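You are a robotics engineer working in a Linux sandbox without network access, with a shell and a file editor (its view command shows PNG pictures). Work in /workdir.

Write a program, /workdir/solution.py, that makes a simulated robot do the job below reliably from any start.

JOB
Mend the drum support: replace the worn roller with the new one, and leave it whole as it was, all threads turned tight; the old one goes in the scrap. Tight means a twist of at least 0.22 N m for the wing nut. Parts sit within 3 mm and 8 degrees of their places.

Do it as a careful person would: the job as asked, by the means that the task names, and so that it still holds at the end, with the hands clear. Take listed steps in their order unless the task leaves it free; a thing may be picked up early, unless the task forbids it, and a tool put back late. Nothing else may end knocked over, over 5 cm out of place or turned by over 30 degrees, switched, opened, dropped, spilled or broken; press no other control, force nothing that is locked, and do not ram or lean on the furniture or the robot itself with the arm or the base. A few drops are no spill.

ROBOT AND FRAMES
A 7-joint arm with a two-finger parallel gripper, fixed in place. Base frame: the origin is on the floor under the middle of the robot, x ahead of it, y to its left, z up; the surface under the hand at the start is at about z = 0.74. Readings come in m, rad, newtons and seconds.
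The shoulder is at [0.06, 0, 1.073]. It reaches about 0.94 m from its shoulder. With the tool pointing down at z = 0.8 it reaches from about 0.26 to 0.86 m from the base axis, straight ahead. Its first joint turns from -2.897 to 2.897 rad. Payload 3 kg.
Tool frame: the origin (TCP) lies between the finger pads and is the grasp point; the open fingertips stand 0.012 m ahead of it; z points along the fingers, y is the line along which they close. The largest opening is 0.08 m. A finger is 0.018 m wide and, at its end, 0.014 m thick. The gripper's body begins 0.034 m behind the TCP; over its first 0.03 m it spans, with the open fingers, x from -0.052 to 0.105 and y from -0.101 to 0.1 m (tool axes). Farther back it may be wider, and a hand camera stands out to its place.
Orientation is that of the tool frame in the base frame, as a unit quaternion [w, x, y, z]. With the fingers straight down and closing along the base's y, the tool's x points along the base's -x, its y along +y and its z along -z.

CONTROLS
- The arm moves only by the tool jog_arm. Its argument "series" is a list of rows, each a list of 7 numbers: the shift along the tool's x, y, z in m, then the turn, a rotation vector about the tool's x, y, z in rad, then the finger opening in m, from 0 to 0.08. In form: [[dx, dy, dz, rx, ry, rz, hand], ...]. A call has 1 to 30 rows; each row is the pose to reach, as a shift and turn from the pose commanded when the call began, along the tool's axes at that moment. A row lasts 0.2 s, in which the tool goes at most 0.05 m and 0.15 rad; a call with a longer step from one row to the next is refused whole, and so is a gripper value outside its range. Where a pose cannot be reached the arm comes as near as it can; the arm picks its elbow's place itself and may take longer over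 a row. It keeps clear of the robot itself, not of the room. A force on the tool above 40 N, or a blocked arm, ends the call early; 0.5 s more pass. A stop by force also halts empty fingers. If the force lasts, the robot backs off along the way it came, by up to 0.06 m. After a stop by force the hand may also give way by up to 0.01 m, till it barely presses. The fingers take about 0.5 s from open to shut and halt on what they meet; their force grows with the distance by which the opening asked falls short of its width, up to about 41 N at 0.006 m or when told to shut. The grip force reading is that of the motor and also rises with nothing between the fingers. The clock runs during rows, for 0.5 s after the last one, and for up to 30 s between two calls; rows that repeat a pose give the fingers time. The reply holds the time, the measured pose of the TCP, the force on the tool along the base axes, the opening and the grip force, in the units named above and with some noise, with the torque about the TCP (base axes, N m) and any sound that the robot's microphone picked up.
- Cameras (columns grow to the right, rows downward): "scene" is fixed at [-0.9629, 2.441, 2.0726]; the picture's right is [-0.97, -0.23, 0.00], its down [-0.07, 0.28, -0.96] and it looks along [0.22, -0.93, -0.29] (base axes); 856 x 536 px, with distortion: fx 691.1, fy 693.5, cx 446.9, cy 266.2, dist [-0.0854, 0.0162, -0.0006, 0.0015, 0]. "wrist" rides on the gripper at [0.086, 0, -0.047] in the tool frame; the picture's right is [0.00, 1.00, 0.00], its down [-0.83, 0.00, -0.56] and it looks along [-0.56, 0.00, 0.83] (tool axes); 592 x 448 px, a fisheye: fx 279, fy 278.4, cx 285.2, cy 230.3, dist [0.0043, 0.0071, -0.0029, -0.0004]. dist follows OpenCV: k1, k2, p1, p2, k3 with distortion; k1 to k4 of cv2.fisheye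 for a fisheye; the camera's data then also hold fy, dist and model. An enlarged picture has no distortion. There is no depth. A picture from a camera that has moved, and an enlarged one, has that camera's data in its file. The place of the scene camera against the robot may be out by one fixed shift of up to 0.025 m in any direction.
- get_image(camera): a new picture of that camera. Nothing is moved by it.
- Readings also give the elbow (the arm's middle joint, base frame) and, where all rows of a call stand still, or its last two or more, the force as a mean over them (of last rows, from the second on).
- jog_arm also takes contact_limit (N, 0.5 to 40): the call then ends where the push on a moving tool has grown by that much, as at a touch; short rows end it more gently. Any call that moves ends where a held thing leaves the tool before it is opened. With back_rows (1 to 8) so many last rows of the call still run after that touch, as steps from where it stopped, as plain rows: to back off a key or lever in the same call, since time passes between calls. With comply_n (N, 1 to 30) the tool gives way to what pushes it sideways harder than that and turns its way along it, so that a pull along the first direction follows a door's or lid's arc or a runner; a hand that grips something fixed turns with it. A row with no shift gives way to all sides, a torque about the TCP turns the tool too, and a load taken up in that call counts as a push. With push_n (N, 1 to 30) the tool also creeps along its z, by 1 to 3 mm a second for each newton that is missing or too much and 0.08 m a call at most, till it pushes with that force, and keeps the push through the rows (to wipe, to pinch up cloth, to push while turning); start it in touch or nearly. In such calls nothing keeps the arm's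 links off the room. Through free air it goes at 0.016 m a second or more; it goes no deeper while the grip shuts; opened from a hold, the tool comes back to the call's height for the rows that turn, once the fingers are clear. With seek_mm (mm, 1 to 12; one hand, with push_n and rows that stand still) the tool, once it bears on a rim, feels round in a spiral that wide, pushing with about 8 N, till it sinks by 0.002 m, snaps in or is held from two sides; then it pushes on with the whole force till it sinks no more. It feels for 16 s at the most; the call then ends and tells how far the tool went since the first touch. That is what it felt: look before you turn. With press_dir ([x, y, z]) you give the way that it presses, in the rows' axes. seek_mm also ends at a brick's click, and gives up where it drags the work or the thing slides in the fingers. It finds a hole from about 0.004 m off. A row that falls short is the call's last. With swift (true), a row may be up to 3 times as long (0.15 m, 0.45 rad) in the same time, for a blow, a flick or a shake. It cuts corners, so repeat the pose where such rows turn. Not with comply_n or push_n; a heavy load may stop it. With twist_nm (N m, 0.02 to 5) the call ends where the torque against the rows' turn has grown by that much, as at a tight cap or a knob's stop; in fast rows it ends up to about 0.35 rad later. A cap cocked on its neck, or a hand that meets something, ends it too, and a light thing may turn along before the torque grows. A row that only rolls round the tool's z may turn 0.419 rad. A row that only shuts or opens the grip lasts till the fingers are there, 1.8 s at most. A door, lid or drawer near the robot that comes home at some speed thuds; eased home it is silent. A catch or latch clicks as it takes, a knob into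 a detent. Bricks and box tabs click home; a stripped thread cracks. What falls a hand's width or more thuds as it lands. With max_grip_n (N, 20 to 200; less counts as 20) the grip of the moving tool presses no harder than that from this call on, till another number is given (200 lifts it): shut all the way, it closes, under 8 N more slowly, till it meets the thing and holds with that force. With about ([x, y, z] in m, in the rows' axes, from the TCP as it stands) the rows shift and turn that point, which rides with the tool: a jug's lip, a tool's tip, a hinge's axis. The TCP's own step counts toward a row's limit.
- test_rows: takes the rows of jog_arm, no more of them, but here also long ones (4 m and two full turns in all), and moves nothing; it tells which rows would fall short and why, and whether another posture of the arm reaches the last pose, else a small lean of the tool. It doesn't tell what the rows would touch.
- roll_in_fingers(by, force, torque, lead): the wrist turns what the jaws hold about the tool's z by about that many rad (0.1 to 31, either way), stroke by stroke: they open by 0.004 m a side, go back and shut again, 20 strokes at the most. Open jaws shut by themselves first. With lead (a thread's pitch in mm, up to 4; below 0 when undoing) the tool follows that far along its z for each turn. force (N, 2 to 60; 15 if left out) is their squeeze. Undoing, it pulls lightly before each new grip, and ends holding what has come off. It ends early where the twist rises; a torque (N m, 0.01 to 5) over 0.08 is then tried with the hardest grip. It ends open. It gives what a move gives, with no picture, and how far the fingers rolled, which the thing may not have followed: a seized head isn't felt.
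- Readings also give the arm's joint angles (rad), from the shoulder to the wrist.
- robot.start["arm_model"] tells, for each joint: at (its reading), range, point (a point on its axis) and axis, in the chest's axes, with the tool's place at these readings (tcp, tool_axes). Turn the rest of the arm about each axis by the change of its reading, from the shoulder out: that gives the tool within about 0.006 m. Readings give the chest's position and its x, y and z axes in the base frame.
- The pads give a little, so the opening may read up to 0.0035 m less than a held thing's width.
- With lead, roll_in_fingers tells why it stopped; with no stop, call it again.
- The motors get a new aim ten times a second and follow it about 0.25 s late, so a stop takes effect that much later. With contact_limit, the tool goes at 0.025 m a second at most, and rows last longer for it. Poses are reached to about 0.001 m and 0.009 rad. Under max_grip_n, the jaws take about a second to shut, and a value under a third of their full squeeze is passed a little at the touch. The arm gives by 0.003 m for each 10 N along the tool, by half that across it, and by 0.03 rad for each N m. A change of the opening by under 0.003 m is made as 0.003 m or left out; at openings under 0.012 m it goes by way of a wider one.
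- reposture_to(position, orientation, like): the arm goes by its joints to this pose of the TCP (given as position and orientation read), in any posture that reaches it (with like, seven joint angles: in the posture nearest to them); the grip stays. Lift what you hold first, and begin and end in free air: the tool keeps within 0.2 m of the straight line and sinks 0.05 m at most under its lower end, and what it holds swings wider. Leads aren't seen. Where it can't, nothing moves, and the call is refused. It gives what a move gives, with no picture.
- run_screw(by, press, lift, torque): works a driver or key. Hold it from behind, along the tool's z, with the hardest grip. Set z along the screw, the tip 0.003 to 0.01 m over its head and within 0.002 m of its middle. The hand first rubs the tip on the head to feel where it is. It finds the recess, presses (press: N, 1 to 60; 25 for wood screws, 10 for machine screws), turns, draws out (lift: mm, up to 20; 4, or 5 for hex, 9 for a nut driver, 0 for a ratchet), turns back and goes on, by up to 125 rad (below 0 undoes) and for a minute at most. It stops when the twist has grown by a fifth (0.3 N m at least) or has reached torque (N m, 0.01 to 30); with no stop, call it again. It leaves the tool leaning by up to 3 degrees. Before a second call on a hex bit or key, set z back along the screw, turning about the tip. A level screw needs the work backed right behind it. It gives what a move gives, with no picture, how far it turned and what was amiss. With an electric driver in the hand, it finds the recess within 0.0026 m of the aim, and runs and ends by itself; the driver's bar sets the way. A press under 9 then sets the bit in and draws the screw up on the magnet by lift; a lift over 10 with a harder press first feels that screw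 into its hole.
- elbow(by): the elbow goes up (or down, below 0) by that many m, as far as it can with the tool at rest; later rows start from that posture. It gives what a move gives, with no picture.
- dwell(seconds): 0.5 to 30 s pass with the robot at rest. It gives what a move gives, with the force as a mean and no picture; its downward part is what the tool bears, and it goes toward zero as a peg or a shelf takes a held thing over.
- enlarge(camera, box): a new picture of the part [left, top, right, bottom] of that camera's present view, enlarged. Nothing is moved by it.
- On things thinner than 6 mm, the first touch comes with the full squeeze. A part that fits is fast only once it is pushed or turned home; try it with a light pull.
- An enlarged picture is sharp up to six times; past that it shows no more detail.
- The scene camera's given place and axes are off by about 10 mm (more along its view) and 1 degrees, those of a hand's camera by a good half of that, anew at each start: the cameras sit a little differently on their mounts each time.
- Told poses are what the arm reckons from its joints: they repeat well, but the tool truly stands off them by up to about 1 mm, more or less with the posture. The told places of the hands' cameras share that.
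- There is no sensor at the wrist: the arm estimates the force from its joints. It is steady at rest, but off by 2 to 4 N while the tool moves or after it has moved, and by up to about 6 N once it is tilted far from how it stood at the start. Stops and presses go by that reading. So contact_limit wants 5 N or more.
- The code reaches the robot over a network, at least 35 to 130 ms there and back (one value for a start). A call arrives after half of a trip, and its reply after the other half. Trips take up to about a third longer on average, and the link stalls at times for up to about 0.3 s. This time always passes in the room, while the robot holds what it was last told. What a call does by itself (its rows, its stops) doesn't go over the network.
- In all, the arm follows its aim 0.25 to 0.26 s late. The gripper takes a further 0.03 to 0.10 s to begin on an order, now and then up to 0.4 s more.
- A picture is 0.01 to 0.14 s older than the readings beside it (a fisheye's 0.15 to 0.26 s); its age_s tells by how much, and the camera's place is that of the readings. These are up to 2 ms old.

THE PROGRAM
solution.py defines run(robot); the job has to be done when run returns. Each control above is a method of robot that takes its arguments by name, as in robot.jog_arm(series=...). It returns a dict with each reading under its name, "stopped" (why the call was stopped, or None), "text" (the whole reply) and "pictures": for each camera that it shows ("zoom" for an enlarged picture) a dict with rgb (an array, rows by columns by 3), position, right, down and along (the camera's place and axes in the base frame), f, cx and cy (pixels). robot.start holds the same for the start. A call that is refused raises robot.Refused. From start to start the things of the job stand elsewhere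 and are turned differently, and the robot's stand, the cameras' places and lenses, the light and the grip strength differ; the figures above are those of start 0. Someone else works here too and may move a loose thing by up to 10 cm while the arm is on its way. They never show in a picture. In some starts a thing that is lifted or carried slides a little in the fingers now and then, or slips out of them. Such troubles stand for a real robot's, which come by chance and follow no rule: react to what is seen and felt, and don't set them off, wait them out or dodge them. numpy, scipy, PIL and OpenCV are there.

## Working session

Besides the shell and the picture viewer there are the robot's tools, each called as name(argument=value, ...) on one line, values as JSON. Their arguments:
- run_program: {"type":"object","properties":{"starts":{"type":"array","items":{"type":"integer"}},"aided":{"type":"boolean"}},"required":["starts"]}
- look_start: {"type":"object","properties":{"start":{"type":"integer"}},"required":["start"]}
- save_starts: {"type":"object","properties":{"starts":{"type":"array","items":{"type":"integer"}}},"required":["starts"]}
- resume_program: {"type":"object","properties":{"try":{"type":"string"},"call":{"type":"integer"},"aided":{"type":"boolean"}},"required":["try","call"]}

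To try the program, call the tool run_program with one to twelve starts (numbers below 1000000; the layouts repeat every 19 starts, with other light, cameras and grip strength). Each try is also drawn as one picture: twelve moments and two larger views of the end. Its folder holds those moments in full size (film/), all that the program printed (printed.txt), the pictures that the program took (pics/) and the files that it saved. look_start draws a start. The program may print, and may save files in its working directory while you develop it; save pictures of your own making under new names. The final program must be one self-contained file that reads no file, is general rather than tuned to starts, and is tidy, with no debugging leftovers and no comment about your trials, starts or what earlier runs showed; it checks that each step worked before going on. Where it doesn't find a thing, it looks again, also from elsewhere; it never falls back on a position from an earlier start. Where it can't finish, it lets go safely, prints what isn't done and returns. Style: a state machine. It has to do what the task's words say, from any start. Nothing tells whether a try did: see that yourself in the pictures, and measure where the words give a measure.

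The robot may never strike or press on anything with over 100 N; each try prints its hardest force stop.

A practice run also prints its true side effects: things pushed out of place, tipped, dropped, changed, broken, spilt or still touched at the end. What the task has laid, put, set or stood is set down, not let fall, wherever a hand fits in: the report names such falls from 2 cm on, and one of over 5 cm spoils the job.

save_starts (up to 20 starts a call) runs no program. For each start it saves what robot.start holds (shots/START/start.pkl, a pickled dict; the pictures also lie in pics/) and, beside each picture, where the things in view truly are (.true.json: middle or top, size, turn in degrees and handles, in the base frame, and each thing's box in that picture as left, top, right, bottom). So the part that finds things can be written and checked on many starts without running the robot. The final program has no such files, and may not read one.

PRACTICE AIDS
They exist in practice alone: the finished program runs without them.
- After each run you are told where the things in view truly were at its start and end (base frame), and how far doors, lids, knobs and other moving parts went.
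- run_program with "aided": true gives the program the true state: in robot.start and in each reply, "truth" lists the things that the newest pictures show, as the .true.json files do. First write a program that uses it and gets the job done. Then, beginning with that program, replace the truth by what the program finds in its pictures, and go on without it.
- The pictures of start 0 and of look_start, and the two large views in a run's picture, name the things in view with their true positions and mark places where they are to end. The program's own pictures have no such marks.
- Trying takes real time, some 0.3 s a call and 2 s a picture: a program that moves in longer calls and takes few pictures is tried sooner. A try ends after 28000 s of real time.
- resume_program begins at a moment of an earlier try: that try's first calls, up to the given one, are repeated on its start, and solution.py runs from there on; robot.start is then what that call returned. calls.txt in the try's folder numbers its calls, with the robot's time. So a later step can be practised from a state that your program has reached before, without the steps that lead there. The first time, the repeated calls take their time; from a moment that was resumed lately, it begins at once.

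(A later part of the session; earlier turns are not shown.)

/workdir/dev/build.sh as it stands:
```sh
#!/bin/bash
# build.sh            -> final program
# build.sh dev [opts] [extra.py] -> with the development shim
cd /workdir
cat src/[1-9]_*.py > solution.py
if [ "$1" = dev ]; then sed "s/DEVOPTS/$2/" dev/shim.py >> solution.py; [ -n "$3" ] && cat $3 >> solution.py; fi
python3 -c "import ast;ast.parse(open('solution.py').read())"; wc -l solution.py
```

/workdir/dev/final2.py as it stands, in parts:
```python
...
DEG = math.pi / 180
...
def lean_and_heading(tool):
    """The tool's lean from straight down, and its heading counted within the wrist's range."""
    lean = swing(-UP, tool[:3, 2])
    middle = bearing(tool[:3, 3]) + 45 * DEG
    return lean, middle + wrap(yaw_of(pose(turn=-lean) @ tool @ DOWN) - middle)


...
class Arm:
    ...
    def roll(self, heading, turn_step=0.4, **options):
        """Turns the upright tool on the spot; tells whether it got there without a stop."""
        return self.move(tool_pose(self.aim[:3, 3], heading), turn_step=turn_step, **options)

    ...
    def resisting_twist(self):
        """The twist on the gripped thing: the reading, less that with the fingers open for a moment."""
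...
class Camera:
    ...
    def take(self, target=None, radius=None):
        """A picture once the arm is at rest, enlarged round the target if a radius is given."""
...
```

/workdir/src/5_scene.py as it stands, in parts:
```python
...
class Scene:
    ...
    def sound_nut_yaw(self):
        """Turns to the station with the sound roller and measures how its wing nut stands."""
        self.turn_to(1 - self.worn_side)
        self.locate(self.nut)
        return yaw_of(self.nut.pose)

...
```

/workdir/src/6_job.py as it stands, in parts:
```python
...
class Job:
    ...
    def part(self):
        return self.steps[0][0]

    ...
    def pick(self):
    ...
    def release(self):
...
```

```bash
cd /workdir && cat src/4_arm.py
```

```text
# ---------------------------------------------------------------- arm and camera

SHOULDER = np.array([0.06, 0.0, 1.073])
DOWN = pose(turn=(0, math.pi, 0))
FINGERTIPS = 0.012
WIDEST = 0.08
EMPTY = 0.001
WRIST_RANGE = (-108 * DEG, 198 * DEG)
CLEAR_HEIGHT = TABLE + 0.11
STIFFNESS = 2100.0  # N/m, along the tool


class Mishap(Exception):
    """A step has gone wrong; it is tried again after a new look."""


class Obstructed(Mishap):
    """Something is where there should have been room."""


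class GiveUp(Exception):
    """The job cannot be finished."""


def bearing(point):
    return math.atan2(point[1] - SHOULDER[1], point[0] - SHOULDER[0])


def tool_pose(position, heading, pitch=0.0):
    """Fingers down, with the camera behind them on this heading; a pitch above zero raises the camera."""
    return flat(position, heading) @ DOWN @ pose(turn=(0, pitch, 0))


def backed(tool, distance):
    return tool @ pose(-distance * UP)


def lean_and_heading(tool):
    """The tool's lean from straight down, and its heading counted within the wrist's range."""
    lean = swing(-UP, tool[:3, 2])
    middle = bearing(tool[:3, 3]) + 45 * DEG
    return lean, middle + wrap(yaw_of(pose(turn=-lean) @ tool @ DOWN) - middle)


def wrist_turn(tool):
    return lean_and_heading(tool)[1] - bearing(tool[:3, 3])


def reachable(tool):
    wrist = tool[:3, 3] - 0.21 * tool[:3, 2] - SHOULDER
    outward = tool[:2, 2] @ unit(wrist[:2])
    return (np.linalg.norm(wrist[:2]) > 0.24 and np.linalg.norm(wrist) < 0.79
            and outward < 1.2 * apart(tool[:3, 3], SHOULDER) - 0.2
            and WRIST_RANGE[0] < wrist_turn(tool) < WRIST_RANGE[1])


class Arm:
    """Moves the tool to poses in the base frame, keeping track of the pose last commanded."""

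    def __init__(self, robot):
        self.robot = robot
        self.read(robot.start)
        self.aim = self.pose
        self.opening = self.gripped = WIDEST
        self.holding = False
        self.idle_force = self.force

    def read(self, reply):
        w, x, y, z = reply["orientation"]
        self.pose = pose(reply["position"], Rotation.from_quat([x, y, z, w]).as_rotvec())
        self.gap = reply["finger_gap"]
        self.force = np.array(reply["force"])
        self.twist = reply["wrist_torque"][2]
        self.twisted = max(abs(reply["joint angles"][k]) for k in (2, 4)) > 1.4
        self.text = reply["text"]

    @property
    def push(self):
        """How much harder the tool bears down than it did in free air."""
        return self.force[2] - self.idle_force[2]

    def jog(self, path, **options):
        """One call through these poses; tells whether it ran to its end."""
        rows, turn = [], np.zeros(3)
        for T in path:
            step = inv(self.aim) @ T
            before, turn = turn, rotvec(step)
            if turn @ before < -4:
                turn = turn - 2 * math.pi * unit(turn)
            rows.append([float(value) for value in (*step[:3, 3], *turn, self.opening)])
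        reply = self.robot.jog_arm(series=rows, **options)
        self.read(reply)
        stop, short = reply["stopped"] or "", "out of reach" in self.text
        self.aim = self.pose if stop or short or "push_n" in options else path[-1]
        if self.holding and (self.gap < EMPTY or "left the tool" in stop or stop and self.gap < self.gripped - 4 * MM):
            self.holding = False
            raise Mishap("it has slipped out of the fingers")
        if stop and not options:
            raise Mishap("the arm has met something")
        return not (stop or short)

    def move(self, goal, step=0.04, turn_step=0.14, **options):
        """Straight to the goal; tells whether it got there without a stop."""
        (lean, heading), (last_lean, last_heading) = lean_and_heading(self.aim), lean_and_heading(goal)
        start, way = self.aim[:3, 3], goal[:3, 3] - self.aim[:3, 3]
        turn = np.linalg.norm(last_lean - lean) + abs(last_heading - heading)
        count = math.ceil(max(np.linalg.norm(way) / step, turn / turn_step) - 1e-3)
        path = [pose(start + way * share, lean + (last_lean - lean) * share)
                @ tool_pose((0, 0, 0), heading + (last_heading - heading) * share)
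                for share in np.linspace(0, 1, count + 1)[1:]]
        return all(self.jog(path[k:k + 24], **options) for k in range(0, count, 24))

    def travel(self, goal, height=CLEAR_HEIGHT):
        """Up, over at no less than this height, and down; slowly with something in the fingers."""
        step = 0.015 if self.holding else 0.04
        over = at_height(goal, max(height, goal[2, 3]))
        self.move(at_height(self.aim, max(height, self.aim[2, 3])), step)
        if self.twisted and not self.holding:
            self.untwist()
        if not self.move(over, step) and self.miss(over) > 0.01:
            self.untwist()
            if not self.move(over, step) and self.miss(over) > 0.02 and goal[2, 3] < height:
                raise Mishap("the arm cannot reach there")
        self.aim = self.pose if self.miss(self.aim) > 1 * MM else self.aim
        self.move(goal, step)

    def untwist(self):
        """Brings an arm whose shoulder or wrist has crept round back to its plain posture, high above the table."""
        heading = bearing(self.aim[:3, 3])
        ready = tool_pose(SHOULDER + 0.45 * spun(heading)[:3, 0], heading)
        self.move(at_height(self.aim, max(self.aim[2, 3], TABLE + 0.22)))
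        self.move(ready)
        x, y, z, w = Rotation.from_matrix(ready[:3, :3]).as_quat().tolist()
        with contextlib.suppress(self.robot.Refused):
            self.read(self.robot.reposture_to(position=ready[:3, 3].tolist(), orientation=[w, x, y, z],
                                              like=[heading, -0.1, 0, 2.1, 0, 1.1, 0]))
        self.aim = self.pose

    def miss(self, goal):
        return np.linalg.norm(self.pose[:3, 3] - goal[:3, 3]) + 0.1 * np.linalg.norm(rotvec(inv(self.pose) @ goal))

    def settle(self, goal):
        """Goes to a near goal in free air and corrects what is left."""
        self.move(goal, step=0.01)
        if self.miss(goal) > 1.2 * MM:
            self.aim = self.pose
            self.move(goal, step=0.01)
        self.idle_force = self.force

    def lower(self, goal):
        """Gently to the goal, or till the tool touches something; tells how far above it that is."""
        for _ in range(4):
            before = self.pose[2, 3]
            if self.move(goal, step=1.6 * MM, contact_limit=6) or before - self.pose[2, 3] < 0.7 * MM:
                break
        return self.pose[2, 3] - goal[2, 3]

    def press(self, newtons, **options):
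        self.jog([self.aim] * 12, push_n=newtons, **options)

    def ease(self):
        """Takes the push off whatever the tool bears on."""
        for _ in range(3):
            if self.push < 4:
                break
            self.jog([shifted(self.aim, UP * min(0.012, (self.push - 1) / STIFFNESS))])
        self.aim = self.pose

    def set_fingers(self, opening):
        self.opening, self.holding = opening, False
        self.jog([self.aim])

    def shut_fingers(self):
        """Shuts the fingers slowly, and once more if the first touch has stopped them."""
        self.opening = 0
        if not self.jog([self.aim], max_grip_n=100):
            self.jog([self.aim])
        self.gripped = self.gap

    def roll(self, heading, turn_step=0.4, **options):
        """Turns the upright tool on the spot; tells whether it got there without a stop."""
        return self.move(tool_pose(self.aim[:3, 3], heading), turn_step=turn_step, **options)

    def comes_up(self):
        """Whether the gripped thing follows a light pull."""
        start, height = self.aim, self.pose[2, 3]
        self.move(shifted(start, 4 * MM * UP))
        if self.pose[2, 3] - height > 2.5 * MM:
            return True
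        self.move(start)
        return False

    def resisting_twist(self):
        """The twist on the gripped thing: the reading, less that with the fingers open for a moment."""
        twists = []
        for _ in range(4):
            self.jog([self.aim] * 2)
            twists.append(self.twist)
        self.set_fingers(self.gap + 0.01)
        idle = self.twist
        self.shut_fingers()
        return np.mean(twists) - idle


class Camera:
    """The hand camera; error is its true pose in the told one, once that has been measured."""

    def __init__(self, arm):
        self.arm = arm
        self.error = np.eye(4)
        self.lens = View(arm.robot.start["pictures"]["wrist"], self.error)
        self.mount = inv(arm.pose) @ self.lens.told

    def take(self, target=None, radius=None):
        """A picture once the arm is at rest, enlarged round the target if a radius is given."""
        arm = self.arm
        time.sleep(0.5)
        if radius is None:
            reply = arm.robot.get_image(camera="wrist")
        else:
            self.lens.told, self.lens.error = arm.pose @ self.mount, self.error
            size = np.array(self.lens.rgb.shape[1::-1])
            middle = self.lens.project(target).clip(30, size - 30)
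            half = max(50, radius / MM * self.lens.scale(target))
            corners = np.array([middle - half, middle + half]).clip(0, size)
            reply = arm.robot.enlarge(camera="wrist", box=[int(c) for c in corners.ravel()])
        view = View(reply["pictures"]["wrist" if radius is None else "zoom"], self.error)
        arm.pose = view.told @ inv(self.mount)
        view.fingers = [(hand(round(arm.gap / MM)), arm.pose)]
        return view

    def stand(self, target, turn, height, back):
        """The tool pose with the camera this high over the target and this far before it, or as near as it gets."""
        tool = tool_pose(target + height * UP, bearing(target) + turn)
        tool = shifted(tool, back * tool[:3, 0] - tool[:3, :3] @ self.mount[:3, 3])
        tool = at_height(tool, max(tool[2, 3], CLEAR_HEIGHT))
        out, way = apart(tool[:3, 3], SHOULDER), flat((0, 0, 0), bearing(tool[:3, 3]))[:3, 0]
        farthest = math.sqrt(0.77 ** 2 - (tool[2, 3] + 0.21 - SHOULDER[2]) ** 2)
        return shifted(tool, way * (np.clip(out, 0.28, farthest) - out))


def covered(view, points, shapes):
    """Which points of a grid lie behind or just beside the shapes."""
    behind = hidden(points.reshape(-1, 3), view.eye, shapes).reshape(points.shape[:2])
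    return cv2.dilate(np.uint8(behind), np.ones((5, 5))) > 0


def changes(before, after, centre, known):
    """(strength, place) of the spots in which two views from one place differ, apart from known shapes."""
    points = grid(centre, np.arange(-0.5, 0.5, 0.002))
    pictures = [np.log(sample(view.smooth, view.project(points))) for view in (before, after)]
    details = [picture - cv2.GaussianBlur(picture, (0, 0), 5) for picture in pictures]
    around = np.ones((3, 3))
    change = sum(np.maximum(0, np.maximum(a - cv2.dilate(b, around), cv2.erode(b, around) - a))
                 for a, b in (details, details[::-1])).max(2)
    change *= after.shows(after.project(points)) & ~covered(after, points, known + before.fingers + after.fingers)
    change = cv2.GaussianBlur(change, (0, 0), 3)
    peaks = (change == cv2.dilate(change, np.ones((31, 31)))) & (change > 0.08)
    return list(zip(change[peaks], points[peaks]))


class TableMap:
    """How far each place is from anything on the table but the known things; below zero within it."""

    CELL = 0.004
    HALF = 0.5

    def __init__(self, view, plate, known):
        self.centre = plate[:3, 3]
        points = grid(self.centre, np.arange(-self.HALF, self.HALF, self.CELL))
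        pixels = view.project(points)
        colour = cv2.GaussianBlur(sample(view.smooth, pixels), (0, 0), 1)
        colour /= colour.sum(2, keepdims=True)
        before_plate = (abs(apply(inv(plate), points)[..., :2] - (-0.11, 0)) < (0.05, 0.15)).all(2)
        bare = np.linalg.norm(colour - np.median(colour[before_plate], 0), axis=2) < 0.01
        taken = ~(bare & view.shows(pixels) | covered(view, points, known))
        taken = cv2.morphologyEx(np.uint8(taken), cv2.MORPH_OPEN, np.ones((3, 3)))
        self.cells = self.CELL * (cv2.distanceTransform(1 - taken, cv2.DIST_L2, 5)
                                  - cv2.distanceTransform(taken, cv2.DIST_L2, 5))

    def room(self, points):
        index = np.round((points - self.centre + self.HALF) / self.CELL).astype(int).clip(0, len(self.cells) - 1)
        return self.cells[index[..., 0], index[..., 1]]

    def overlap(self, bodies):
        """How far the bodies may reach down into unknown things, which are taken to rise from their borders."""
        points = np.vstack([apply(T, shape.points[::3]) for shape, T in bodies])
        tops = np.interp(-self.room(points), (0, 0.015, 0.17), (0, 0.06, 0.3))
        return max(0.0, (TABLE + tops - points[:, 2]).max())
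```

```bash
cd /workdir && for s in 71 72 81 89 92 97; do echo == $s; cat runs/038_start$s/printed.txt | head -20; done; tail -50 runs/038_start71/trace.txt | cut -c1-220; cat dev/inj_knock.py; cat dev/fin.py
```

```text
== 71
KNOCKED -12
The new roller is fitted and made fast; the worn one is in the scrap tray.
calls 106 pics 28 t 155.8
== 72
KNOCKED 130
other wing nut: it has been turned
The new roller is fitted and made fast; the worn one is in the scrap tray.
calls 132 pics 26 t 190.0
== 81
KNOCKED 130
other wing nut: it has been turned
The new roller is fitted and made fast; the worn one is in the scrap tray.
calls 122 pics 26 t 191.2
== 89
KNOCKED 10
other wing nut: it has been turned
The new roller is fitted and made fast; the worn one is in the scrap tray.
calls 129 pics 26 t 192.9
== 92
KNOCKED 170
other wing nut: it has been turned
The new roller is fitted and made fast; the worn one is in the scrap tray.
calls 130 pics 26 t 193.4
== 97
KNOCKED 45
other wing nut: it has been turned
The new roller is fitted and made fast; the worn one is in the scrap tray.
calls 132 pics 26 t 198.9
      q [(0.93+0.01j)]
      pic 15 call 39
  confirm 0.83 new roller [0.3742 0.4443 0.7516] yaw-0 tilt0.6 e[ 0.2  0.3 -0.4] dyaw-0.4 ttilt0
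      q [0.83, 0.83, 0.83, 0.83, 0.83, 0.82]
      pic 16 call 42
      pic 17 call 45
    match 0.015 ['0.85 wing nut [0.5162 0.5585 0.805 ] yaw45 tilt0.3 e[ 0.2 -0.5 -0. ] dyaw0.1 ttilt0', '0.46 wing nut [0.5161 0.5585 0.8053] yaw103 tilt0.7 e[ 0.1 -0.5  0.3] dyaw57.6 ttilt0']
      q [(0.85+0j), (0.45+0j), (0.44+0j), 0.39, (0.46+0j)]
      pic 18 call 47
  confirm 0.84 wing nut [0.5163 0.5587 0.8044] yaw45 tilt0.2 e[ 0.3 -0.3 -0.6] dyaw0.1 ttilt0
      q [0.84, 0.19]
      pic 19 call 50
    match 0.015 ['0.83 wing nut [0.5165 0.5585 0.805 ] yaw45 tilt0.1 e[ 0.5 -0.5 -0. ] dyaw0.2 ttilt0', '0.83 wing nut [0.5165 0.5585 0.805 ] yaw-135 tilt0.1 e[ 0.5 -0.5 -0. ] dyaw0.2 ttilt0']
      q [(0.83+0j), (0.43+0j), 0.41, 0.37, (0.83+0j)]
      pic 20 call 53
  confirm 0.84 wing nut [0.5165 0.5584 0.8048] yaw45 tilt0.2 e[ 0.5 -0.6 -0.2] dyaw0.2 ttilt0
      q [0.84, 0.25]
pick_wing call 53 t94.4 p[0.5111 0.5627 0.8847] gap0.08 push-0.7
      #57 t102.2 {'contact_limit': 6} p[0.516, 0.5581, 0.8143] F[-0.4, 0.9, -0.8] T0.06 gap0.033  [] 
  held 0.013 True pitch 0 level 0 gap 0.0112
  twist 0.05 [-47.0, -45.0]
      pic 21 call 66
  yaw [-47.0, -45.0]
  twist 0.01 [-48.0, -45.0]
      pic 22 call 74
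  yaw [-48.0, -45.0]
  twist -0.0 [-48.0, -45.0]
      pic 23 call 82
  yaw [-48.0, -45.0]
  twist 0.02 [-48.0, -45.0]
      pic 24 call 90
  yaw [-48.0, -45.0]
release_wing call 90 t132.3 p[0.5166 0.5582 0.8142] gap0.011 push-0.4
next_step_wing call 92 t134.9 p[0.5161 0.5583 0.8447] gap0.023 push-1.8
inspect_wing call 92 t134.9 p[0.5161 0.5583 0.8447] gap0.023 push-1.8
      pic 25 call 96
    match 0.015 ['0.84 wing nut [0.5165 0.5587 0.8049] yaw43 tilt0.1 e[ 0.5 -0.3 -0.1] dyaw0.7 ttilt0', '0.52 wing nut [0.5168 0.559  0.8037] yaw-156 tilt1.9 e[ 0.8 -0.  -1.3] dyaw-17.6 ttilt0']
      q [(0.84+0j), 0.41, 0.37, (0.52+0j), (0.46+0j)]
      pic 26 call 99
  confirm 0.83 wing nut [0.5165 0.5585 0.8048] yaw43 tilt0.3 e[ 0.5 -0.5 -0.2] dyaw0.7 ttilt0
      q [0.83, 0.26]
check_wing call 99 t143.8 p[0.5117 0.5617 0.8838] gap0.023 push-0.6
      pic 27 call 102
    match 0.015 ['0.84 wing nut [0.5163 0.5584 0.805 ] yaw43 tilt0.1 e[ 0.3 -0.6  0. ] dyaw0.7 ttilt0', '0.51 wing nut [0.5164 0.5584 0.8047] yaw-156 tilt0.1 e[ 0.4 -0.6 -0.3] dyaw-18.0 ttilt0']
      q [(0.84+0j), (0.5+0j), (0.51+0j), 0.33, 0.32]
      pic 28 call 105
  confirm 0.85 wing nut [0.5164 0.5585 0.8046] yaw43 tilt0.1 e[ 0.4 -0.5 -0.4] dyaw0.6 ttilt0
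      q [0.85, 0.23]
next_step call 105 t153.4 p[0.5113 0.5621 0.8843] gap0.023 push-0.4
finish call 105 t153.4 p[0.5113 0.5621 0.8843] gap0.023 push-0.4
def INJECT(job,R,wrapm):
    k=int(R.start['pictures']['wrist']['rgb'].astype(int).sum())%6; ang=[10,45,80,130,170,-12][k]
    job.steps=job.steps[-1:]; ns=job.next_step; done=[]
    def next_step():
        if not done:
            done.append(1); arm=job.arm; job.scene.sound_nut_yaw(); job.part.seat=job.part.pose; job.pick()
            if ang<0:
                for _ in range(4): arm.roll(lean_and_heading(arm.aim)[1]-3*DEG); arm.resisting_twist(); job.camera.take(); _log('  yaw',[t['yaw'] for t in R.truth if t['name']=='wing nut'])
            else: arm.roll(lean_and_heading(arm.aim)[1]+ang*DEG)
            job.release(); job.scene.turn_to(job.scene.worn_side); print('KNOCKED',ang)
        return ns()
    job.next_step=next_step
#!/usr/bin/env python3
# dev/fin.py NNN: per run, lowest confirm share, worst error of the last confirms, twists, grips, slips
import sys,re,glob
for d in sorted(glob.glob(f'/workdir/runs/{sys.argv[1]}_*'),key=lambda d:int(d.split('start')[1])):
    L=open(d+'/trace.txt').read().split('\n'); last={}; sh=[]; tw=[]; sl=[]; st=''; extra=0; seek=0
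    for l in L:
        m=re.match(r'([a-z_]+_\w+) call',l)
        if m: st=m.group(1)
        m=re.search(r'confirm (\S+) (.*?) \[(.*?)\] yaw(\S+) tilt(\S+) e\[(.*?)\] dyaw(\S+) ttilt(\S+)',l)
        if m: last[m.group(2)]=(max(abs(float(x)) for x in m.group(6).split()),float(m.group(8))); sh.append((float(m.group(1)),m.group(2).split()[0]))
        if l.startswith('  twist'): tw.append(l.split()[1])
        if 'left the tool' in l: sl.append(st+'@'+re.search(r'p\[.*?, .*?, (.*?)\]',l).group(1))
        if 'seek_mm' in l: seek+=1
    print(d.split('_')[-1],'low',sorted(sh)[:2],'tw',' '.join(tw),'seek',seek,'err',' '.join(f'{k[:2]}{v[0]}/{v[1]:.0f}' for k,v in last.items()),sl or '')
```

```bash
cd /workdir && python3 dev/fin.py 038; for s in 71 72 81 89 92 97; do echo == $s; grep 'confirm.*wing' runs/038_start$s/trace.txt | sed 's/.*e\[/e[/' | tr '\n' ';'; echo; done; sed -n 55,95p runs/038_start71/calls.txt | cut -c1-200
```

```text
start71 low [(0.83, 'new'), (0.83, 'wing')] tw 0.05 0.01 -0.0 0.02 seek 0 err sc0.8/0 ne0.4/0 wi0.5/0 
start72 low [(0.81, 'scrap'), (0.83, 'wing')] tw 0.12 0.31 0.34 0.52 seek 0 err sc0.7/0 ne0.8/0 wi0.6/0 
start81 low [(0.84, 'wing'), (0.86, 'wing')] tw 0.35 0.37 0.62 seek 0 err sc0.4/0 ne0.8/0 wi0.9/0 
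start89 low [(0.8, 'scrap'), (0.84, 'wing')] tw 0.26 0.37 0.37 0.5 seek 0 err sc0.5/0 ne0.6/0 wi0.6/0 
start92 low [(0.75, 'wing'), (0.76, 'wing')] tw 0.09 0.28 0.46 0.45 seek 0 err sc0.3/0 ne0.6/0 wi0.4/0 
start97 low [(0.85, 'wing'), (0.86, 'wing')] tw 0.29 0.38 0.46 0.46 seek 0 err sc0.3/0 ne1.0/0 wi0.8/0 
== 71
e[ 0.3 -0.3 -0.6] dyaw0.1 ttilt0;e[ 0.5 -0.6 -0.2] dyaw0.2 ttilt0;e[ 0.5 -0.5 -0.2] dyaw0.7 ttilt0;e[ 0.4 -0.5 -0.4] dyaw0.6 ttilt0;
== 72
e[ 0.4 -0.4 -0.3] dyaw0.0 ttilt0;e[ 0.4 -0.2 -0.7] dyaw-0.1 ttilt0;e[ 0.5 -0.4  0. ] dyaw0.1 ttilt0;e[ 0.3 -0.4  0.4] dyaw0.2 ttilt0;e[ 0.6 -0.5 -0.1] dyaw0.0 ttilt0;
== 81
e[-0.3 -0.  -0.9] dyaw-0.1 ttilt0;e[-0.2 -0.1 -0.7] dyaw-0.0 ttilt0;e[-0.3 -0.1 -0.2] dyaw-0.2 ttilt0;e[-0.3 -0.  -0.3] dyaw-0.1 ttilt0;e[-0.3 -0.1 -0.9] dyaw0.1 ttilt0;
== 89
e[ 0.7  0.1 -0.5] dyaw0.1 ttilt0;e[ 0.6  0.2 -0.8] dyaw0.1 ttilt0;e[ 0.6  0.2 -0.4] dyaw0.2 ttilt0;e[ 0.6  0.2 -0.5] dyaw0.2 ttilt0;e[ 0.6  0.4 -0.4] dyaw-0.3 ttilt0;
== 92
e[ 0.1 -0.3  0. ] dyaw0.1 ttilt0;e[ 0.  -0.2  0.3] dyaw0.1 ttilt0;e[ 0.1 -0.4  0.4] dyaw-0.3 ttilt0;e[-0.  -0.4  0.5] dyaw-0.3 ttilt0;e[ 0.  -0.4  0. ] dyaw0.1 ttilt0;
== 97
e[ 0.   0.2 -0.4] dyaw0.0 ttilt0;e[ 0.1  0.4 -0.4] dyaw-0.0 ttilt0;e[-0.  -0.  -0.3] dyaw0.1 ttilt0;e[ 0.   0.1 -0.4] dyaw-0.1 ttilt0;e[ 0.   0.2 -0.8] dyaw0.1 ttilt0;
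55 97.6 s jog_arm
56 98.8 s jog_arm
57 102.2 s jog_arm
58 103.2 s jog_arm
59 104.0 s jog_arm
60 105.0 s jog_arm
61 106.0 s jog_arm
62 107.0 s jog_arm
63 108.0 s jog_arm
64 108.8 s jog_arm
65 109.9 s jog_arm
66 110.6 s get_image
67 111.4 s jog_arm
68 112.4 s jog_arm
69 113.5 s jog_arm
70 114.5 s jog_arm
71 115.5 s jog_arm
72 116.5 s jog_arm
73 117.4 s jog_arm
74 118.0 s get_image
75 118.9 s jog_arm
76 119.9 s jog_arm
77 120.9 s jog_arm
78 121.8 s jog_arm
79 122.8 s jog_arm
80 123.8 s jog_arm
81 124.8 s jog_arm
82 125.4 s get_image
83 126.3 s jog_arm
84 127.3 s jog_arm
85 128.3 s jog_arm
86 129.3 s jog_arm
87 130.3 s jog_arm
88 131.3 s jog_arm
89 132.3 s jog_arm
90 132.9 s get_image
91 133.7 s jog_arm
92 134.9 s jog_arm
93 135.7 s jog_arm
94 138.3 s jog_arm
95 139.1 s jog_arm
```

```bash
cd /workdir && cat > dev/inj_probe.py <<'EOF'
def INJECT(job,R,wrapm):
    k=int(R.start['pictures']['wrist']['rgb'].astype(int).sum())%2; sgn=[1,-1][k]
    job.steps=job.steps[-1:]; ns=job.next_step; done=[]
    def next_step():
        if not done:
            done.append(1); arm=job.arm; job.scene.sound_nut_yaw(); job.part.seat=job.part.pose; job.pick()
            h0=lean_and_heading(arm.aim)[1]; out=[]
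            for i in range(1,14):
                arm.roll(h0+sgn*i*5*DEG); tw=arm.resisting_twist(); job.camera.take()
                out.append((sgn*i*5,round(float(tw),2),[t['yaw'] for t in R.truth if t['name']=='wing nut']))
                if abs(tw)>0.5: break
            for o in out: print(o)
            job.release(); job.steps=[]
        return ns()
    job.next_step=next_step
EOF
dev/build.sh dev "save=0" dev/inj_probe.py
```

```text
1899 solution.py
```

run_program(starts=[71,89], aided=true)

```text
start 71: the program ran to its end; ended at 200 s after 168 calls; force stops 0; side effects: none; picture: runs/039_start71/film.png
truly, at the start (base frame, m): roller middle [0.516, 0.559, 0.764], turned -45.0 degrees; shaft brace middle [0.534, 0.576, 0.795], turned -45.0 degrees; roller middle [0.374, 0.444, 0.752], turned -37.0 degrees; shaft brace middle [0.647, 0.463, 0.795], turned -45.0 degrees; triangle clip middle [0.518, 0.561, 0.78], turned -45.0 degrees; wing nut middle [0.516, 0.559, 0.805], turned -45.0 degrees; triangle clip middle [0.631, 0.447, 0.78], turned -45.0 degrees; wing nut middle [0.629, 0.446, 0.805], turned -45.0 degrees; worn roller middle [0.629, 0.446, 0.764], turned -45.0 degrees; scrap top [0.375, 0.7, 0.744], turned -45.0 degrees
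truly, at the end (base frame, m): roller middle [0.516, 0.559, 0.764], turned -45.0 degrees; shaft brace middle [0.534, 0.576, 0.795], turned -45.0 degrees; roller middle [0.374, 0.444, 0.752], turned -37.0 degrees; shaft brace middle [0.647, 0.463, 0.795], turned -45.0 degrees; triangle clip middle [0.518, 0.561, 0.78], turned -45.0 degrees; wing nut middle [0.516, 0.559, 0.805], turned -84.0 degrees; triangle clip middle [0.631, 0.447, 0.78], turned -45.0 degrees; wing nut middle [0.629, 0.446, 0.805], turned -45.0 degrees; worn roller middle [0.629, 0.446, 0.764], turned -45.0 degrees; scrap top [0.375, 0.7, 0.744], turned -45.0 degrees; leaflet middle [0.755, 0.646, 0.873], turned -44.0 degrees; scrap tray middle [0.375, 0.7, 0.754], turned -45.0 degrees
(-5, 0.01, [-48.0, -45.0])
(-10, -0.06, [-48.0, -45.0])
(-15, 0.05, [-48.0, -45.0])
(-20, 0.11, [-49.0, -45.0])
(-25, 0.04, [-50.0, -45.0])
(-30, 0.05, [-53.0, -45.0])
(-35, 0.04, [-57.0, -45.0])
(-40, 0.14, [-61.0, -45.0])
(-45, 0.09, [-66.0, -45.0])
(-50, 0.17, [-71.0, -45.0])
(-55, 0.27, [-75.0, -45.0])
(-60, 0.35, [-80.0, -45.0])
(-65, 0.43, [-84.0, -45.0])
The new roller is fitted and made fast; the worn one is in the scrap tray.
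calls 168 pics 33 t 200.2

start 89: the program ran to its end; ended at 212 s after 167 calls; force stops 0; side effects: none; picture: runs/039_start89/film.png
truly, at the start (base frame, m): roller middle [0.516, 0.629, 0.764], turned -45.0 degrees; shaft brace middle [0.534, 0.647, 0.795], turned -45.0 degrees; roller middle [0.721, 0.396, 0.752], turned 51.0 degrees; shaft brace middle [0.647, 0.534, 0.795], turned -45.0 degrees; triangle clip middle [0.518, 0.631, 0.78], turned -45.0 degrees; wing nut middle [0.516, 0.629, 0.805], turned -45.0 degrees; triangle clip middle [0.631, 0.518, 0.78], turned -45.0 degrees; wing nut middle [0.629, 0.516, 0.805], turned -45.0 degrees; worn roller middle [0.629, 0.516, 0.764], turned -45.0 degrees; scrap top [0.375, 0.771, 0.744], turned -45.0 degrees
truly, at the end (base frame, m): roller middle [0.516, 0.629, 0.764], turned -45.0 degrees; shaft brace middle [0.534, 0.647, 0.795], turned -45.0 degrees; roller middle [0.721, 0.396, 0.752], turned 51.0 degrees; shaft brace middle [0.647, 0.534, 0.795], turned -45.0 degrees; triangle clip middle [0.518, 0.631, 0.78], turned -45.0 degrees; wing nut middle [0.516, 0.629, 0.805], turned 19.0 degrees; triangle clip middle [0.631, 0.518, 0.78], turned -45.0 degrees; wing nut middle [0.629, 0.516, 0.805], turned -45.0 degrees; worn roller middle [0.629, 0.516, 0.764], turned -45.0 degrees; scrap top [0.375, 0.771, 0.744], turned -45.0 degrees; leaflet middle [0.721, 0.809, 0.873], turned -33.0 degrees; scrap tray middle [0.375, 0.771, 0.754], turned -45.0 degrees
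(5, 0.0, [-40.0])
(10, -0.02, [-35.0])
(15, -0.01, [-31.0])
(20, -0.01, [-26.0])
(25, -0.01, [-21.0])
(30, -0.01, [-16.0])
(35, 0.01, [-11.0])
(40, -0.0, [-6.0])
(45, -0.01, [-1.0])
(50, -0.01, [4.0])
(55, 0.01, [9.0, -45.0])
(60, -0.0, [14.0, -45.0])
(65, -0.01, [19.0, -45.0])
The new roller is fitted and made fast; the worn one is in the scrap tray.
calls 167 pics 33 t 212.2
```

```bash
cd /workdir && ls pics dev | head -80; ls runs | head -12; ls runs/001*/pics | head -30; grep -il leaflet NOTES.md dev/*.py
```

```text
dev:
D.json
aided.py
base.py
baseline1.py
build.sh
c1.py
ch2.py
ch3.py
dims.py
err.pkl
fin.py
final2.py
g1.py
g2.py
g3.py
g4.py
g5.py
g6.py
g7.py
geom.py
inj_drop.py
inj_flip.py
inj_knock.py
inj_lift.py
inj_probe.py
lib.py
mont.py
n1.py
n2.py
nutstat.py
pm.py
s1.py
s2.py
s3.py
shim.py
src_v1
src_v2
sub.py
sum.py
sum.sh
t1.py
t2.py
t3.py
tr.sh
view.py

pics:
m.png
sc.png
wr.png
002_start0
003_start0
004_start0
005_start0
006_start0
007_start0
008_start0
009_start1
009_start3
009_start6
010_start3
011_start13ls: cannot access 'runs/001*/pics': No such file or directory
```

View /workdir/runs/039_start71/film.png

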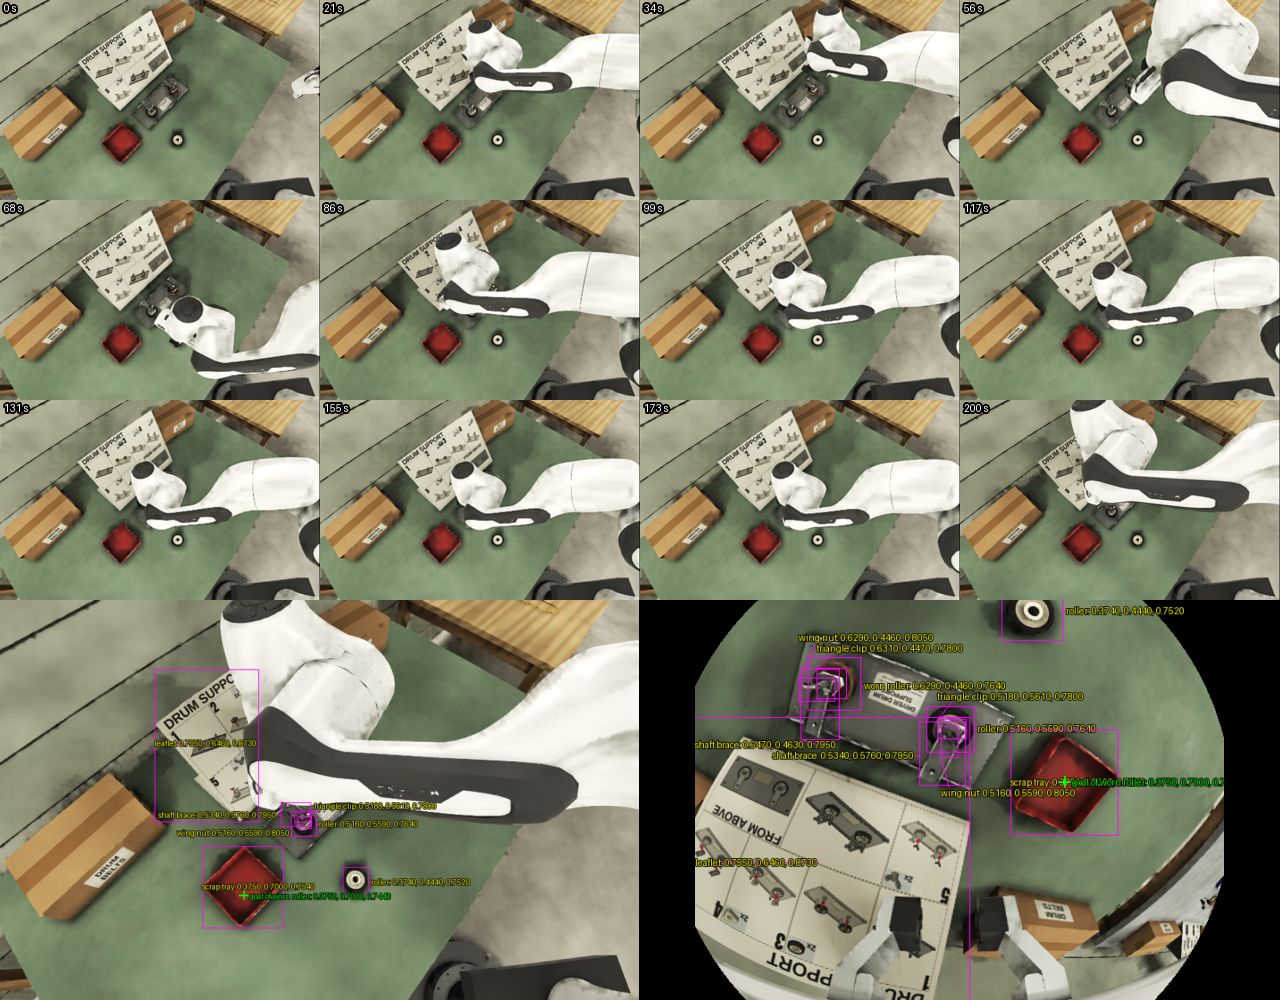

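```bash
cd /workdir && diff -r dev/src_v2 src; cat dev/sub.py; sed -n 1,40p src/1_geom.py; cat dev/shim.py
```

```text
diff -r dev/src_v2/5_scene.py src/5_scene.py
39c39
<         self.plate = self.station = self.table = self.first_view = None
---
>         self.plate = self.station = self.other_station = self.table = self.first_view = None
112,118c112,115
<         self.camera.error, self.station = pose(rough[2:] + x[:3], x[3:6]), station(x)
<         self.plate = self.station @ inv(STATIONS[self.worn_side])
<         sound = self.plate @ STATIONS[1 - self.worn_side]
<         self.fixed = [(PLATE, self.plate), (POSTS, self.station), (POSTS, sound)]
<         self.fixed += [(shape, sound @ T) for shape, T in SEATS.items()]
<         for part in (self.worn, self.clip, self.brace, self.nut):
<             part.pose, part.lost = self.station @ SEATS[part.shape], False
---
>         self.camera.error = pose(rough[2:] + x[:3], x[3:6])
>         self.plate = station(x) @ inv(STATIONS[self.worn_side])
>         self.worn.pose, self.worn.lost = station(x) @ SEATS[ROLLER], False
>         self.turn_to(self.worn_side)
120a118,132
>     def turn_to(self, side):
>         """Makes this side's station the place of work, and its clip, brace and nut the ones that are meant."""
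>         self.station, self.other_station = self.plate @ STATIONS[side], self.plate @ STATIONS[1 - side]
>         self.fixed = [(PLATE, self.plate), (POSTS, self.station), (POSTS, self.other_station),
>                       (ROLLER, self.plate @ STATIONS[1 - self.worn_side] @ SEATS[ROLLER])]
>         for part in (self.clip, self.brace, self.nut):
>             part.pose, part.lost = self.station @ SEATS[part.shape], False
>             self.fixed.append((part.shape, self.other_station @ SEATS[part.shape]))
> 
>     def sound_nut_yaw(self):
>         """Turns to the station with the sound roller and measures how its wing nut stands."""
>         self.turn_to(1 - self.worn_side)
>         self.locate(self.nut)
>         return yaw_of(self.nut.pose)
> 
269a282,284
> 
>     def fitted(self, part):
>         return self.seated(part) and part.fast
diff -r dev/src_v2/6_job.py src/6_job.py
197a198
> DETOUR = 0.09
206a208
>     INSPECT = auto()
231c233,234
<                       (scene.brace, State.SEAT), (scene.nut, State.SEAT), (scene.worn, State.SCRAP)]
---
>                       (scene.brace, State.SEAT), (scene.nut, State.SEAT), (scene.worn, State.SCRAP),
>                       (scene.nut, State.INSPECT)]
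233c236
<         self.grip = None
---
>         self.grip = self.sound_nut_yaw = None
262c265,266
<         if not self.scene.measure_station():
---
>         scene = self.scene
>         if not scene.measure_station():
264,265c268,271
<         self.scene.locate(self.scene.tray)
<         self.scene.locate(self.scene.new)
---
>         scene.locate(scene.tray)
>         scene.locate(scene.new)
>         self.sound_nut_yaw = scene.sound_nut_yaw()
>         scene.turn_to(scene.worn_side)
273a280,286
>         return State.INSPECT if self.goal is State.INSPECT else State.CHECK
> 
>     def inspect(self):
>         """The sound station's wing nut has to be tightened again if something has knocked it round."""
>         self.part.fast = abs(wrap(self.scene.sound_nut_yaw() - self.sound_nut_yaw, math.pi)) < 3 * DEG
>         if not self.part.fast:
>             print("other wing nut: it has been turned")
284,286c297
<         if {State.PARK: scene.on_table(part),
<                 State.SCRAP: scene.in_tray(part),
<                 State.SEAT: scene.seated(part) and part.fast}[self.goal]:
---
>         if {State.PARK: scene.on_table, State.SCRAP: scene.in_tray}.get(self.goal, scene.fitted)(part):
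341c352,354
<         return State.UNSCREW if threaded else State.LIFT
---
>         if not threaded:
>             return State.LIFT
>         return State.TIGHTEN if self.goal is State.INSPECT else State.UNSCREW
408,409c421,426
<         """Takes the held part to this tool pose, just clear of what lies along the way."""
<         arm, shape = self.arm, self.part.shape
---
>         """Takes the held part to this tool pose: round the other station, and just clear of what is on the way."""
>         arm, shape, other_station = self.arm, self.part.shape, self.scene.other_station
>         gaps = [apart(point, other_station[:3, 3]) for point in np.linspace(arm.pose[:3, 3], tool[:3, 3], 20)]
>         if min(gaps) < DETOUR / 2 and min(gaps[0], gaps[-1]) > DETOUR + 0.02:
>             beside = apply(other_station, (-DETOUR, 0, CLEAR_HEIGHT - TABLE))
>             arm.travel(shifted(arm.aim, beside - arm.aim[:3, 3]))
544c561
<         first, last = self.stroke_ends()
---
>         first, _ = self.stroke_ends()
588c605
<         if self.scene.table is None:
---
>         if self.sound_nut_yaw is None:
609,610c626,628
<         doing = {State.PARK: "taking off", State.SCRAP: "scrapping", State.SEAT: "fitting"}
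<         left = dict.fromkeys(f"{doing[goal]} the {part.name}" for part, goal in self.steps)
---
>         doing = {State.PARK: "taking off the", State.SCRAP: "scrapping the", State.SEAT: "fitting the",
>                  State.INSPECT: "checking the other"}
>         left = dict.fromkeys(f"{doing[goal]} {part.name}" for part, goal in self.steps)
def sub(f,a,b):
    f=f if '/' in f else __import__('glob').glob(f'/workdir/src/{f}_*.py')[0]
    s=open(f).read(); assert s.count(a)==1,(f,a,s.count(a)); open(f,'w').write(s.replace(a,b))
"""Replaces the worn roller of the drum support and puts it in the scrap tray.

The hand camera finds things by matching the edges of their known shapes. A state machine moves
one part at a time and looks at it again afterwards; a part that has been moved, has slipped or
has not gone home is found anew and handled again.
"""
import contextlib
import itertools
import math
import time
from dataclasses import dataclass, replace
from enum import Enum, auto
from functools import lru_cache

import cv2
import numpy as np
from scipy.spatial import ConvexHull
from scipy.spatial.distance import cdist
from scipy.spatial.transform import Rotation

MM = 0.001
DEG = math.pi / 180
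UP = np.array([0.0, 0.0, 1.0])
TABLE = 0.74


# ---------------------------------------------------------------- poses

def pose(position=(0, 0, 0), turn=(0, 0, 0)):
    """A 4 x 4 pose from a position and a rotation vector."""
    T = np.eye(4)
    T[:3, :3] = cv2.Rodrigues(np.array(turn, float))[0]
    T[:3, 3] = position
    return T


def flat(position, yaw):
    return pose(position, yaw * UP)




# ================= development shim (not part of the final program) =================
import pickle, re, os
OPT = dict(DEVOPTS)
_LOG = open('trace.txt', 'w')
def _log(*a): print(*a, file=_LOG, flush=True)
_NAMES={'wing nut':(NUT,.012),'shaft brace':(BRACE,.005),'triangle clip':(CLIP,.004),'roller':(ROLLER,.012),'worn roller':(ROLLER,.012),'scrap tray':(TRAY,.014)}
class _Robot:
    def __init__(s, r): s.r=r; s.start=r.start; s.Refused=r.Refused; s.n=0; s.truth=r.start.get('truth') or []; s.k=0; s.tag=''; s.t=0; s.j3=0; s.j=0
    def __getattr__(s, name):
        def f(**kw):
            rep=getattr(s.r,name)(**kw); s.n+=1; s.truth=rep.get('truth') or s.truth; s.t=rep.get('time_s',s.t)
            if rep.get('pictures'):
                P=list(rep['pictures'].values())[0]; s.k+=1; A=s.job.arm
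                if OPT.get('save',1):
                    pickle.dump(dict(P,tcp=A.pose[:3,3],R=A.pose[:3,:3],gap=A.gap,truth=rep.get('truth'),err=s.job.camera.error),open(f'{s.k:03d}_{s.tag}.pkl','wb'))
                _log(f'      pic {s.k} call {s.n}')
            else:
                s.j=rep['joint angles']
                if abs(s.j[2])>OPT.get('j3',1.3) and abs(s.j[2])>s.j3+.15 or OPT.get('joints'): _log('  JOINTS',s.n,s.j,rep['position'],rep['elbow'])
                s.j3=max(abs(s.j[2]),s.j3-.02)
                opts={k:v for k,v in kw.items() if k not in('series','max_grip_n')}; heard=re.findall(r'heard[^\n]*',rep['text'])
                if opts or rep['stopped'] or heard or 'out of reach' in rep['text'] or OPT.get('all'):
                    _log(f"      #{s.n} t{s.t} {opts} p{rep['position']} F{rep['force']} T{rep['wrist_torque'][2]} gap{rep['finger_gap']} {(rep['stopped'] or '')[:50]} {heard} {'REACH' if 'out of reach' in rep['text'] else ''}")
            return rep
        return f
def _err(R, thing, T):
    c=apply(T,thing.shape.middle+(np.array([.0005,0,0]) if thing.shape is CLIP else 0))
    L=[t for t in R.truth if t['name'] in _NAMES and _NAMES[t['name']][0] is thing.shape]
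    s=f"{thing.name} {c.round(4)} yaw{yaw_of(T)/DEG:.0f} tilt{tilt_of(T)/DEG:.1f}"
    if L:
        t=min(L,key=lambda t:np.linalg.norm(c-t['centre'])); s+=f" e{((c-t['centre'])*1000).round(1)} dyaw{wrap(yaw_of(T)/DEG-t['yaw']-90,thing.rests[0][1]):.1f} ttilt{t['tilt']}"
    return s
def run(robot):
    R=_Robot(robot); job=Job(R); R.job=job; sc=job.scene
    def wrapm(obj,name,after=None,before=None):
        f=getattr(obj,name)
        def g(*a,**k):
            if before: before(*a)
            r=f(*a,**k)
            if after: after(r,*a)
            return r
        setattr(obj,name,g)
    for st in State:
        if st is not State.END:
            def before(st=st):
                R.tag=st.name.lower()+('_'+job.part.name.split()[0] if job.steps else ''); _log(f'{R.tag} call {R.n} t{R.t} p{job.arm.pose[:3,3].round(4)} gap{job.arm.gap} push{job.arm.push:.1f}')
            wrapm(job,st.name.lower(),before=before)
    wrapm(job,'recover',before=lambda m:_log('MISHAP',m))
    wrapm(sc,'measure_station',lambda r:_log('  station',r,sc.station[:3,3].round(4),round(yaw_of(sc.station)/DEG,2),'cam',(sc.camera.error[:3,3]*1000).round(1),(rotvec(sc.camera.error)/DEG).round(2),[t['centre'] for t in R.truth if t['name']=='worn roller']))
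    wrapm(sc,'confirm',lambda r,th,g:_log('  confirm',round(r[0],2),_err(R,th,r[1]) if r[1] is not None else ('NONE',g[:3,3].round(3))))
    wrapm(sc,'matches',lambda r,th,v,st,rad,*a:_log('    match',rad,[f'{q:.2f} '+_err(R,th,T) for q,T in r[:2]]))
    wrapm(sc,'look_round',before=lambda th,p,r,*a:_log('   round',p[:2].round(3),r))
    wrapm(job,'pick',lambda r:_log('  held',round(job.grip.width,4),job.grip.regular,'pitch',round(lean_and_heading(job.arm.aim)[0]@job.arm.aim[:3,1]/DEG),'level',round(job.grip.level_pitch/DEG),'gap',job.arm.gap))
    _w=globals()['warmth']
    def w(*a):
        r=_w(*a); R.q[-1:]=[R.q[-1]+1j*round(r,2)] if R.q else []; return r
    globals()['warmth']=w
    _ref=globals()['refine']
    def ref(*a,**k):
        T,q=_ref(*a,**k); R.q.append(round(float(q),2)); return T,q
    R.q=[]; globals()['refine']=ref
    for o,n in((sc,'confirm'),(sc,'matches'),(job,'see_grip'),(sc,'measure_station'),(sc,'find_support')):
        def aft(r,*a):
            if R.q: _log('      q',sorted(R.q,key=lambda q:-q.real)[:6] if len(R.q)>18 else R.q); R.q=[]
        wrapm(o,n,aft)
    def g0(): R.g0=job.grip.tool.copy()
    def g1(r):
        d=inv(job.grip.tool)[:3,3]-inv(R.g0)[:3,3]
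        _log('  grip',(d*1000).round(1),(rotvec(inv(job.grip.tool)@R.g0)/DEG).round(1),_err(R,job.part,job.arm.pose@inv(job.grip.tool)))
    wrapm(job,'see_grip',g1,g0)
    wrapm(job.arm,'resisting_twist',lambda r:_log('  twist',round(r,2),[t['yaw'] for t in R.truth if t['name']=='wing nut']))
    wrapm(job.arm,'untwist',lambda r:_log('  UNTWIST',R.j,job.arm.pose[:3,3].round(3)))
    if 'INJECT' in globals(): INJECT(job,R,wrapm)
    job.run()
    print('calls',R.n,'pics',R.k,'t',R.t)
```

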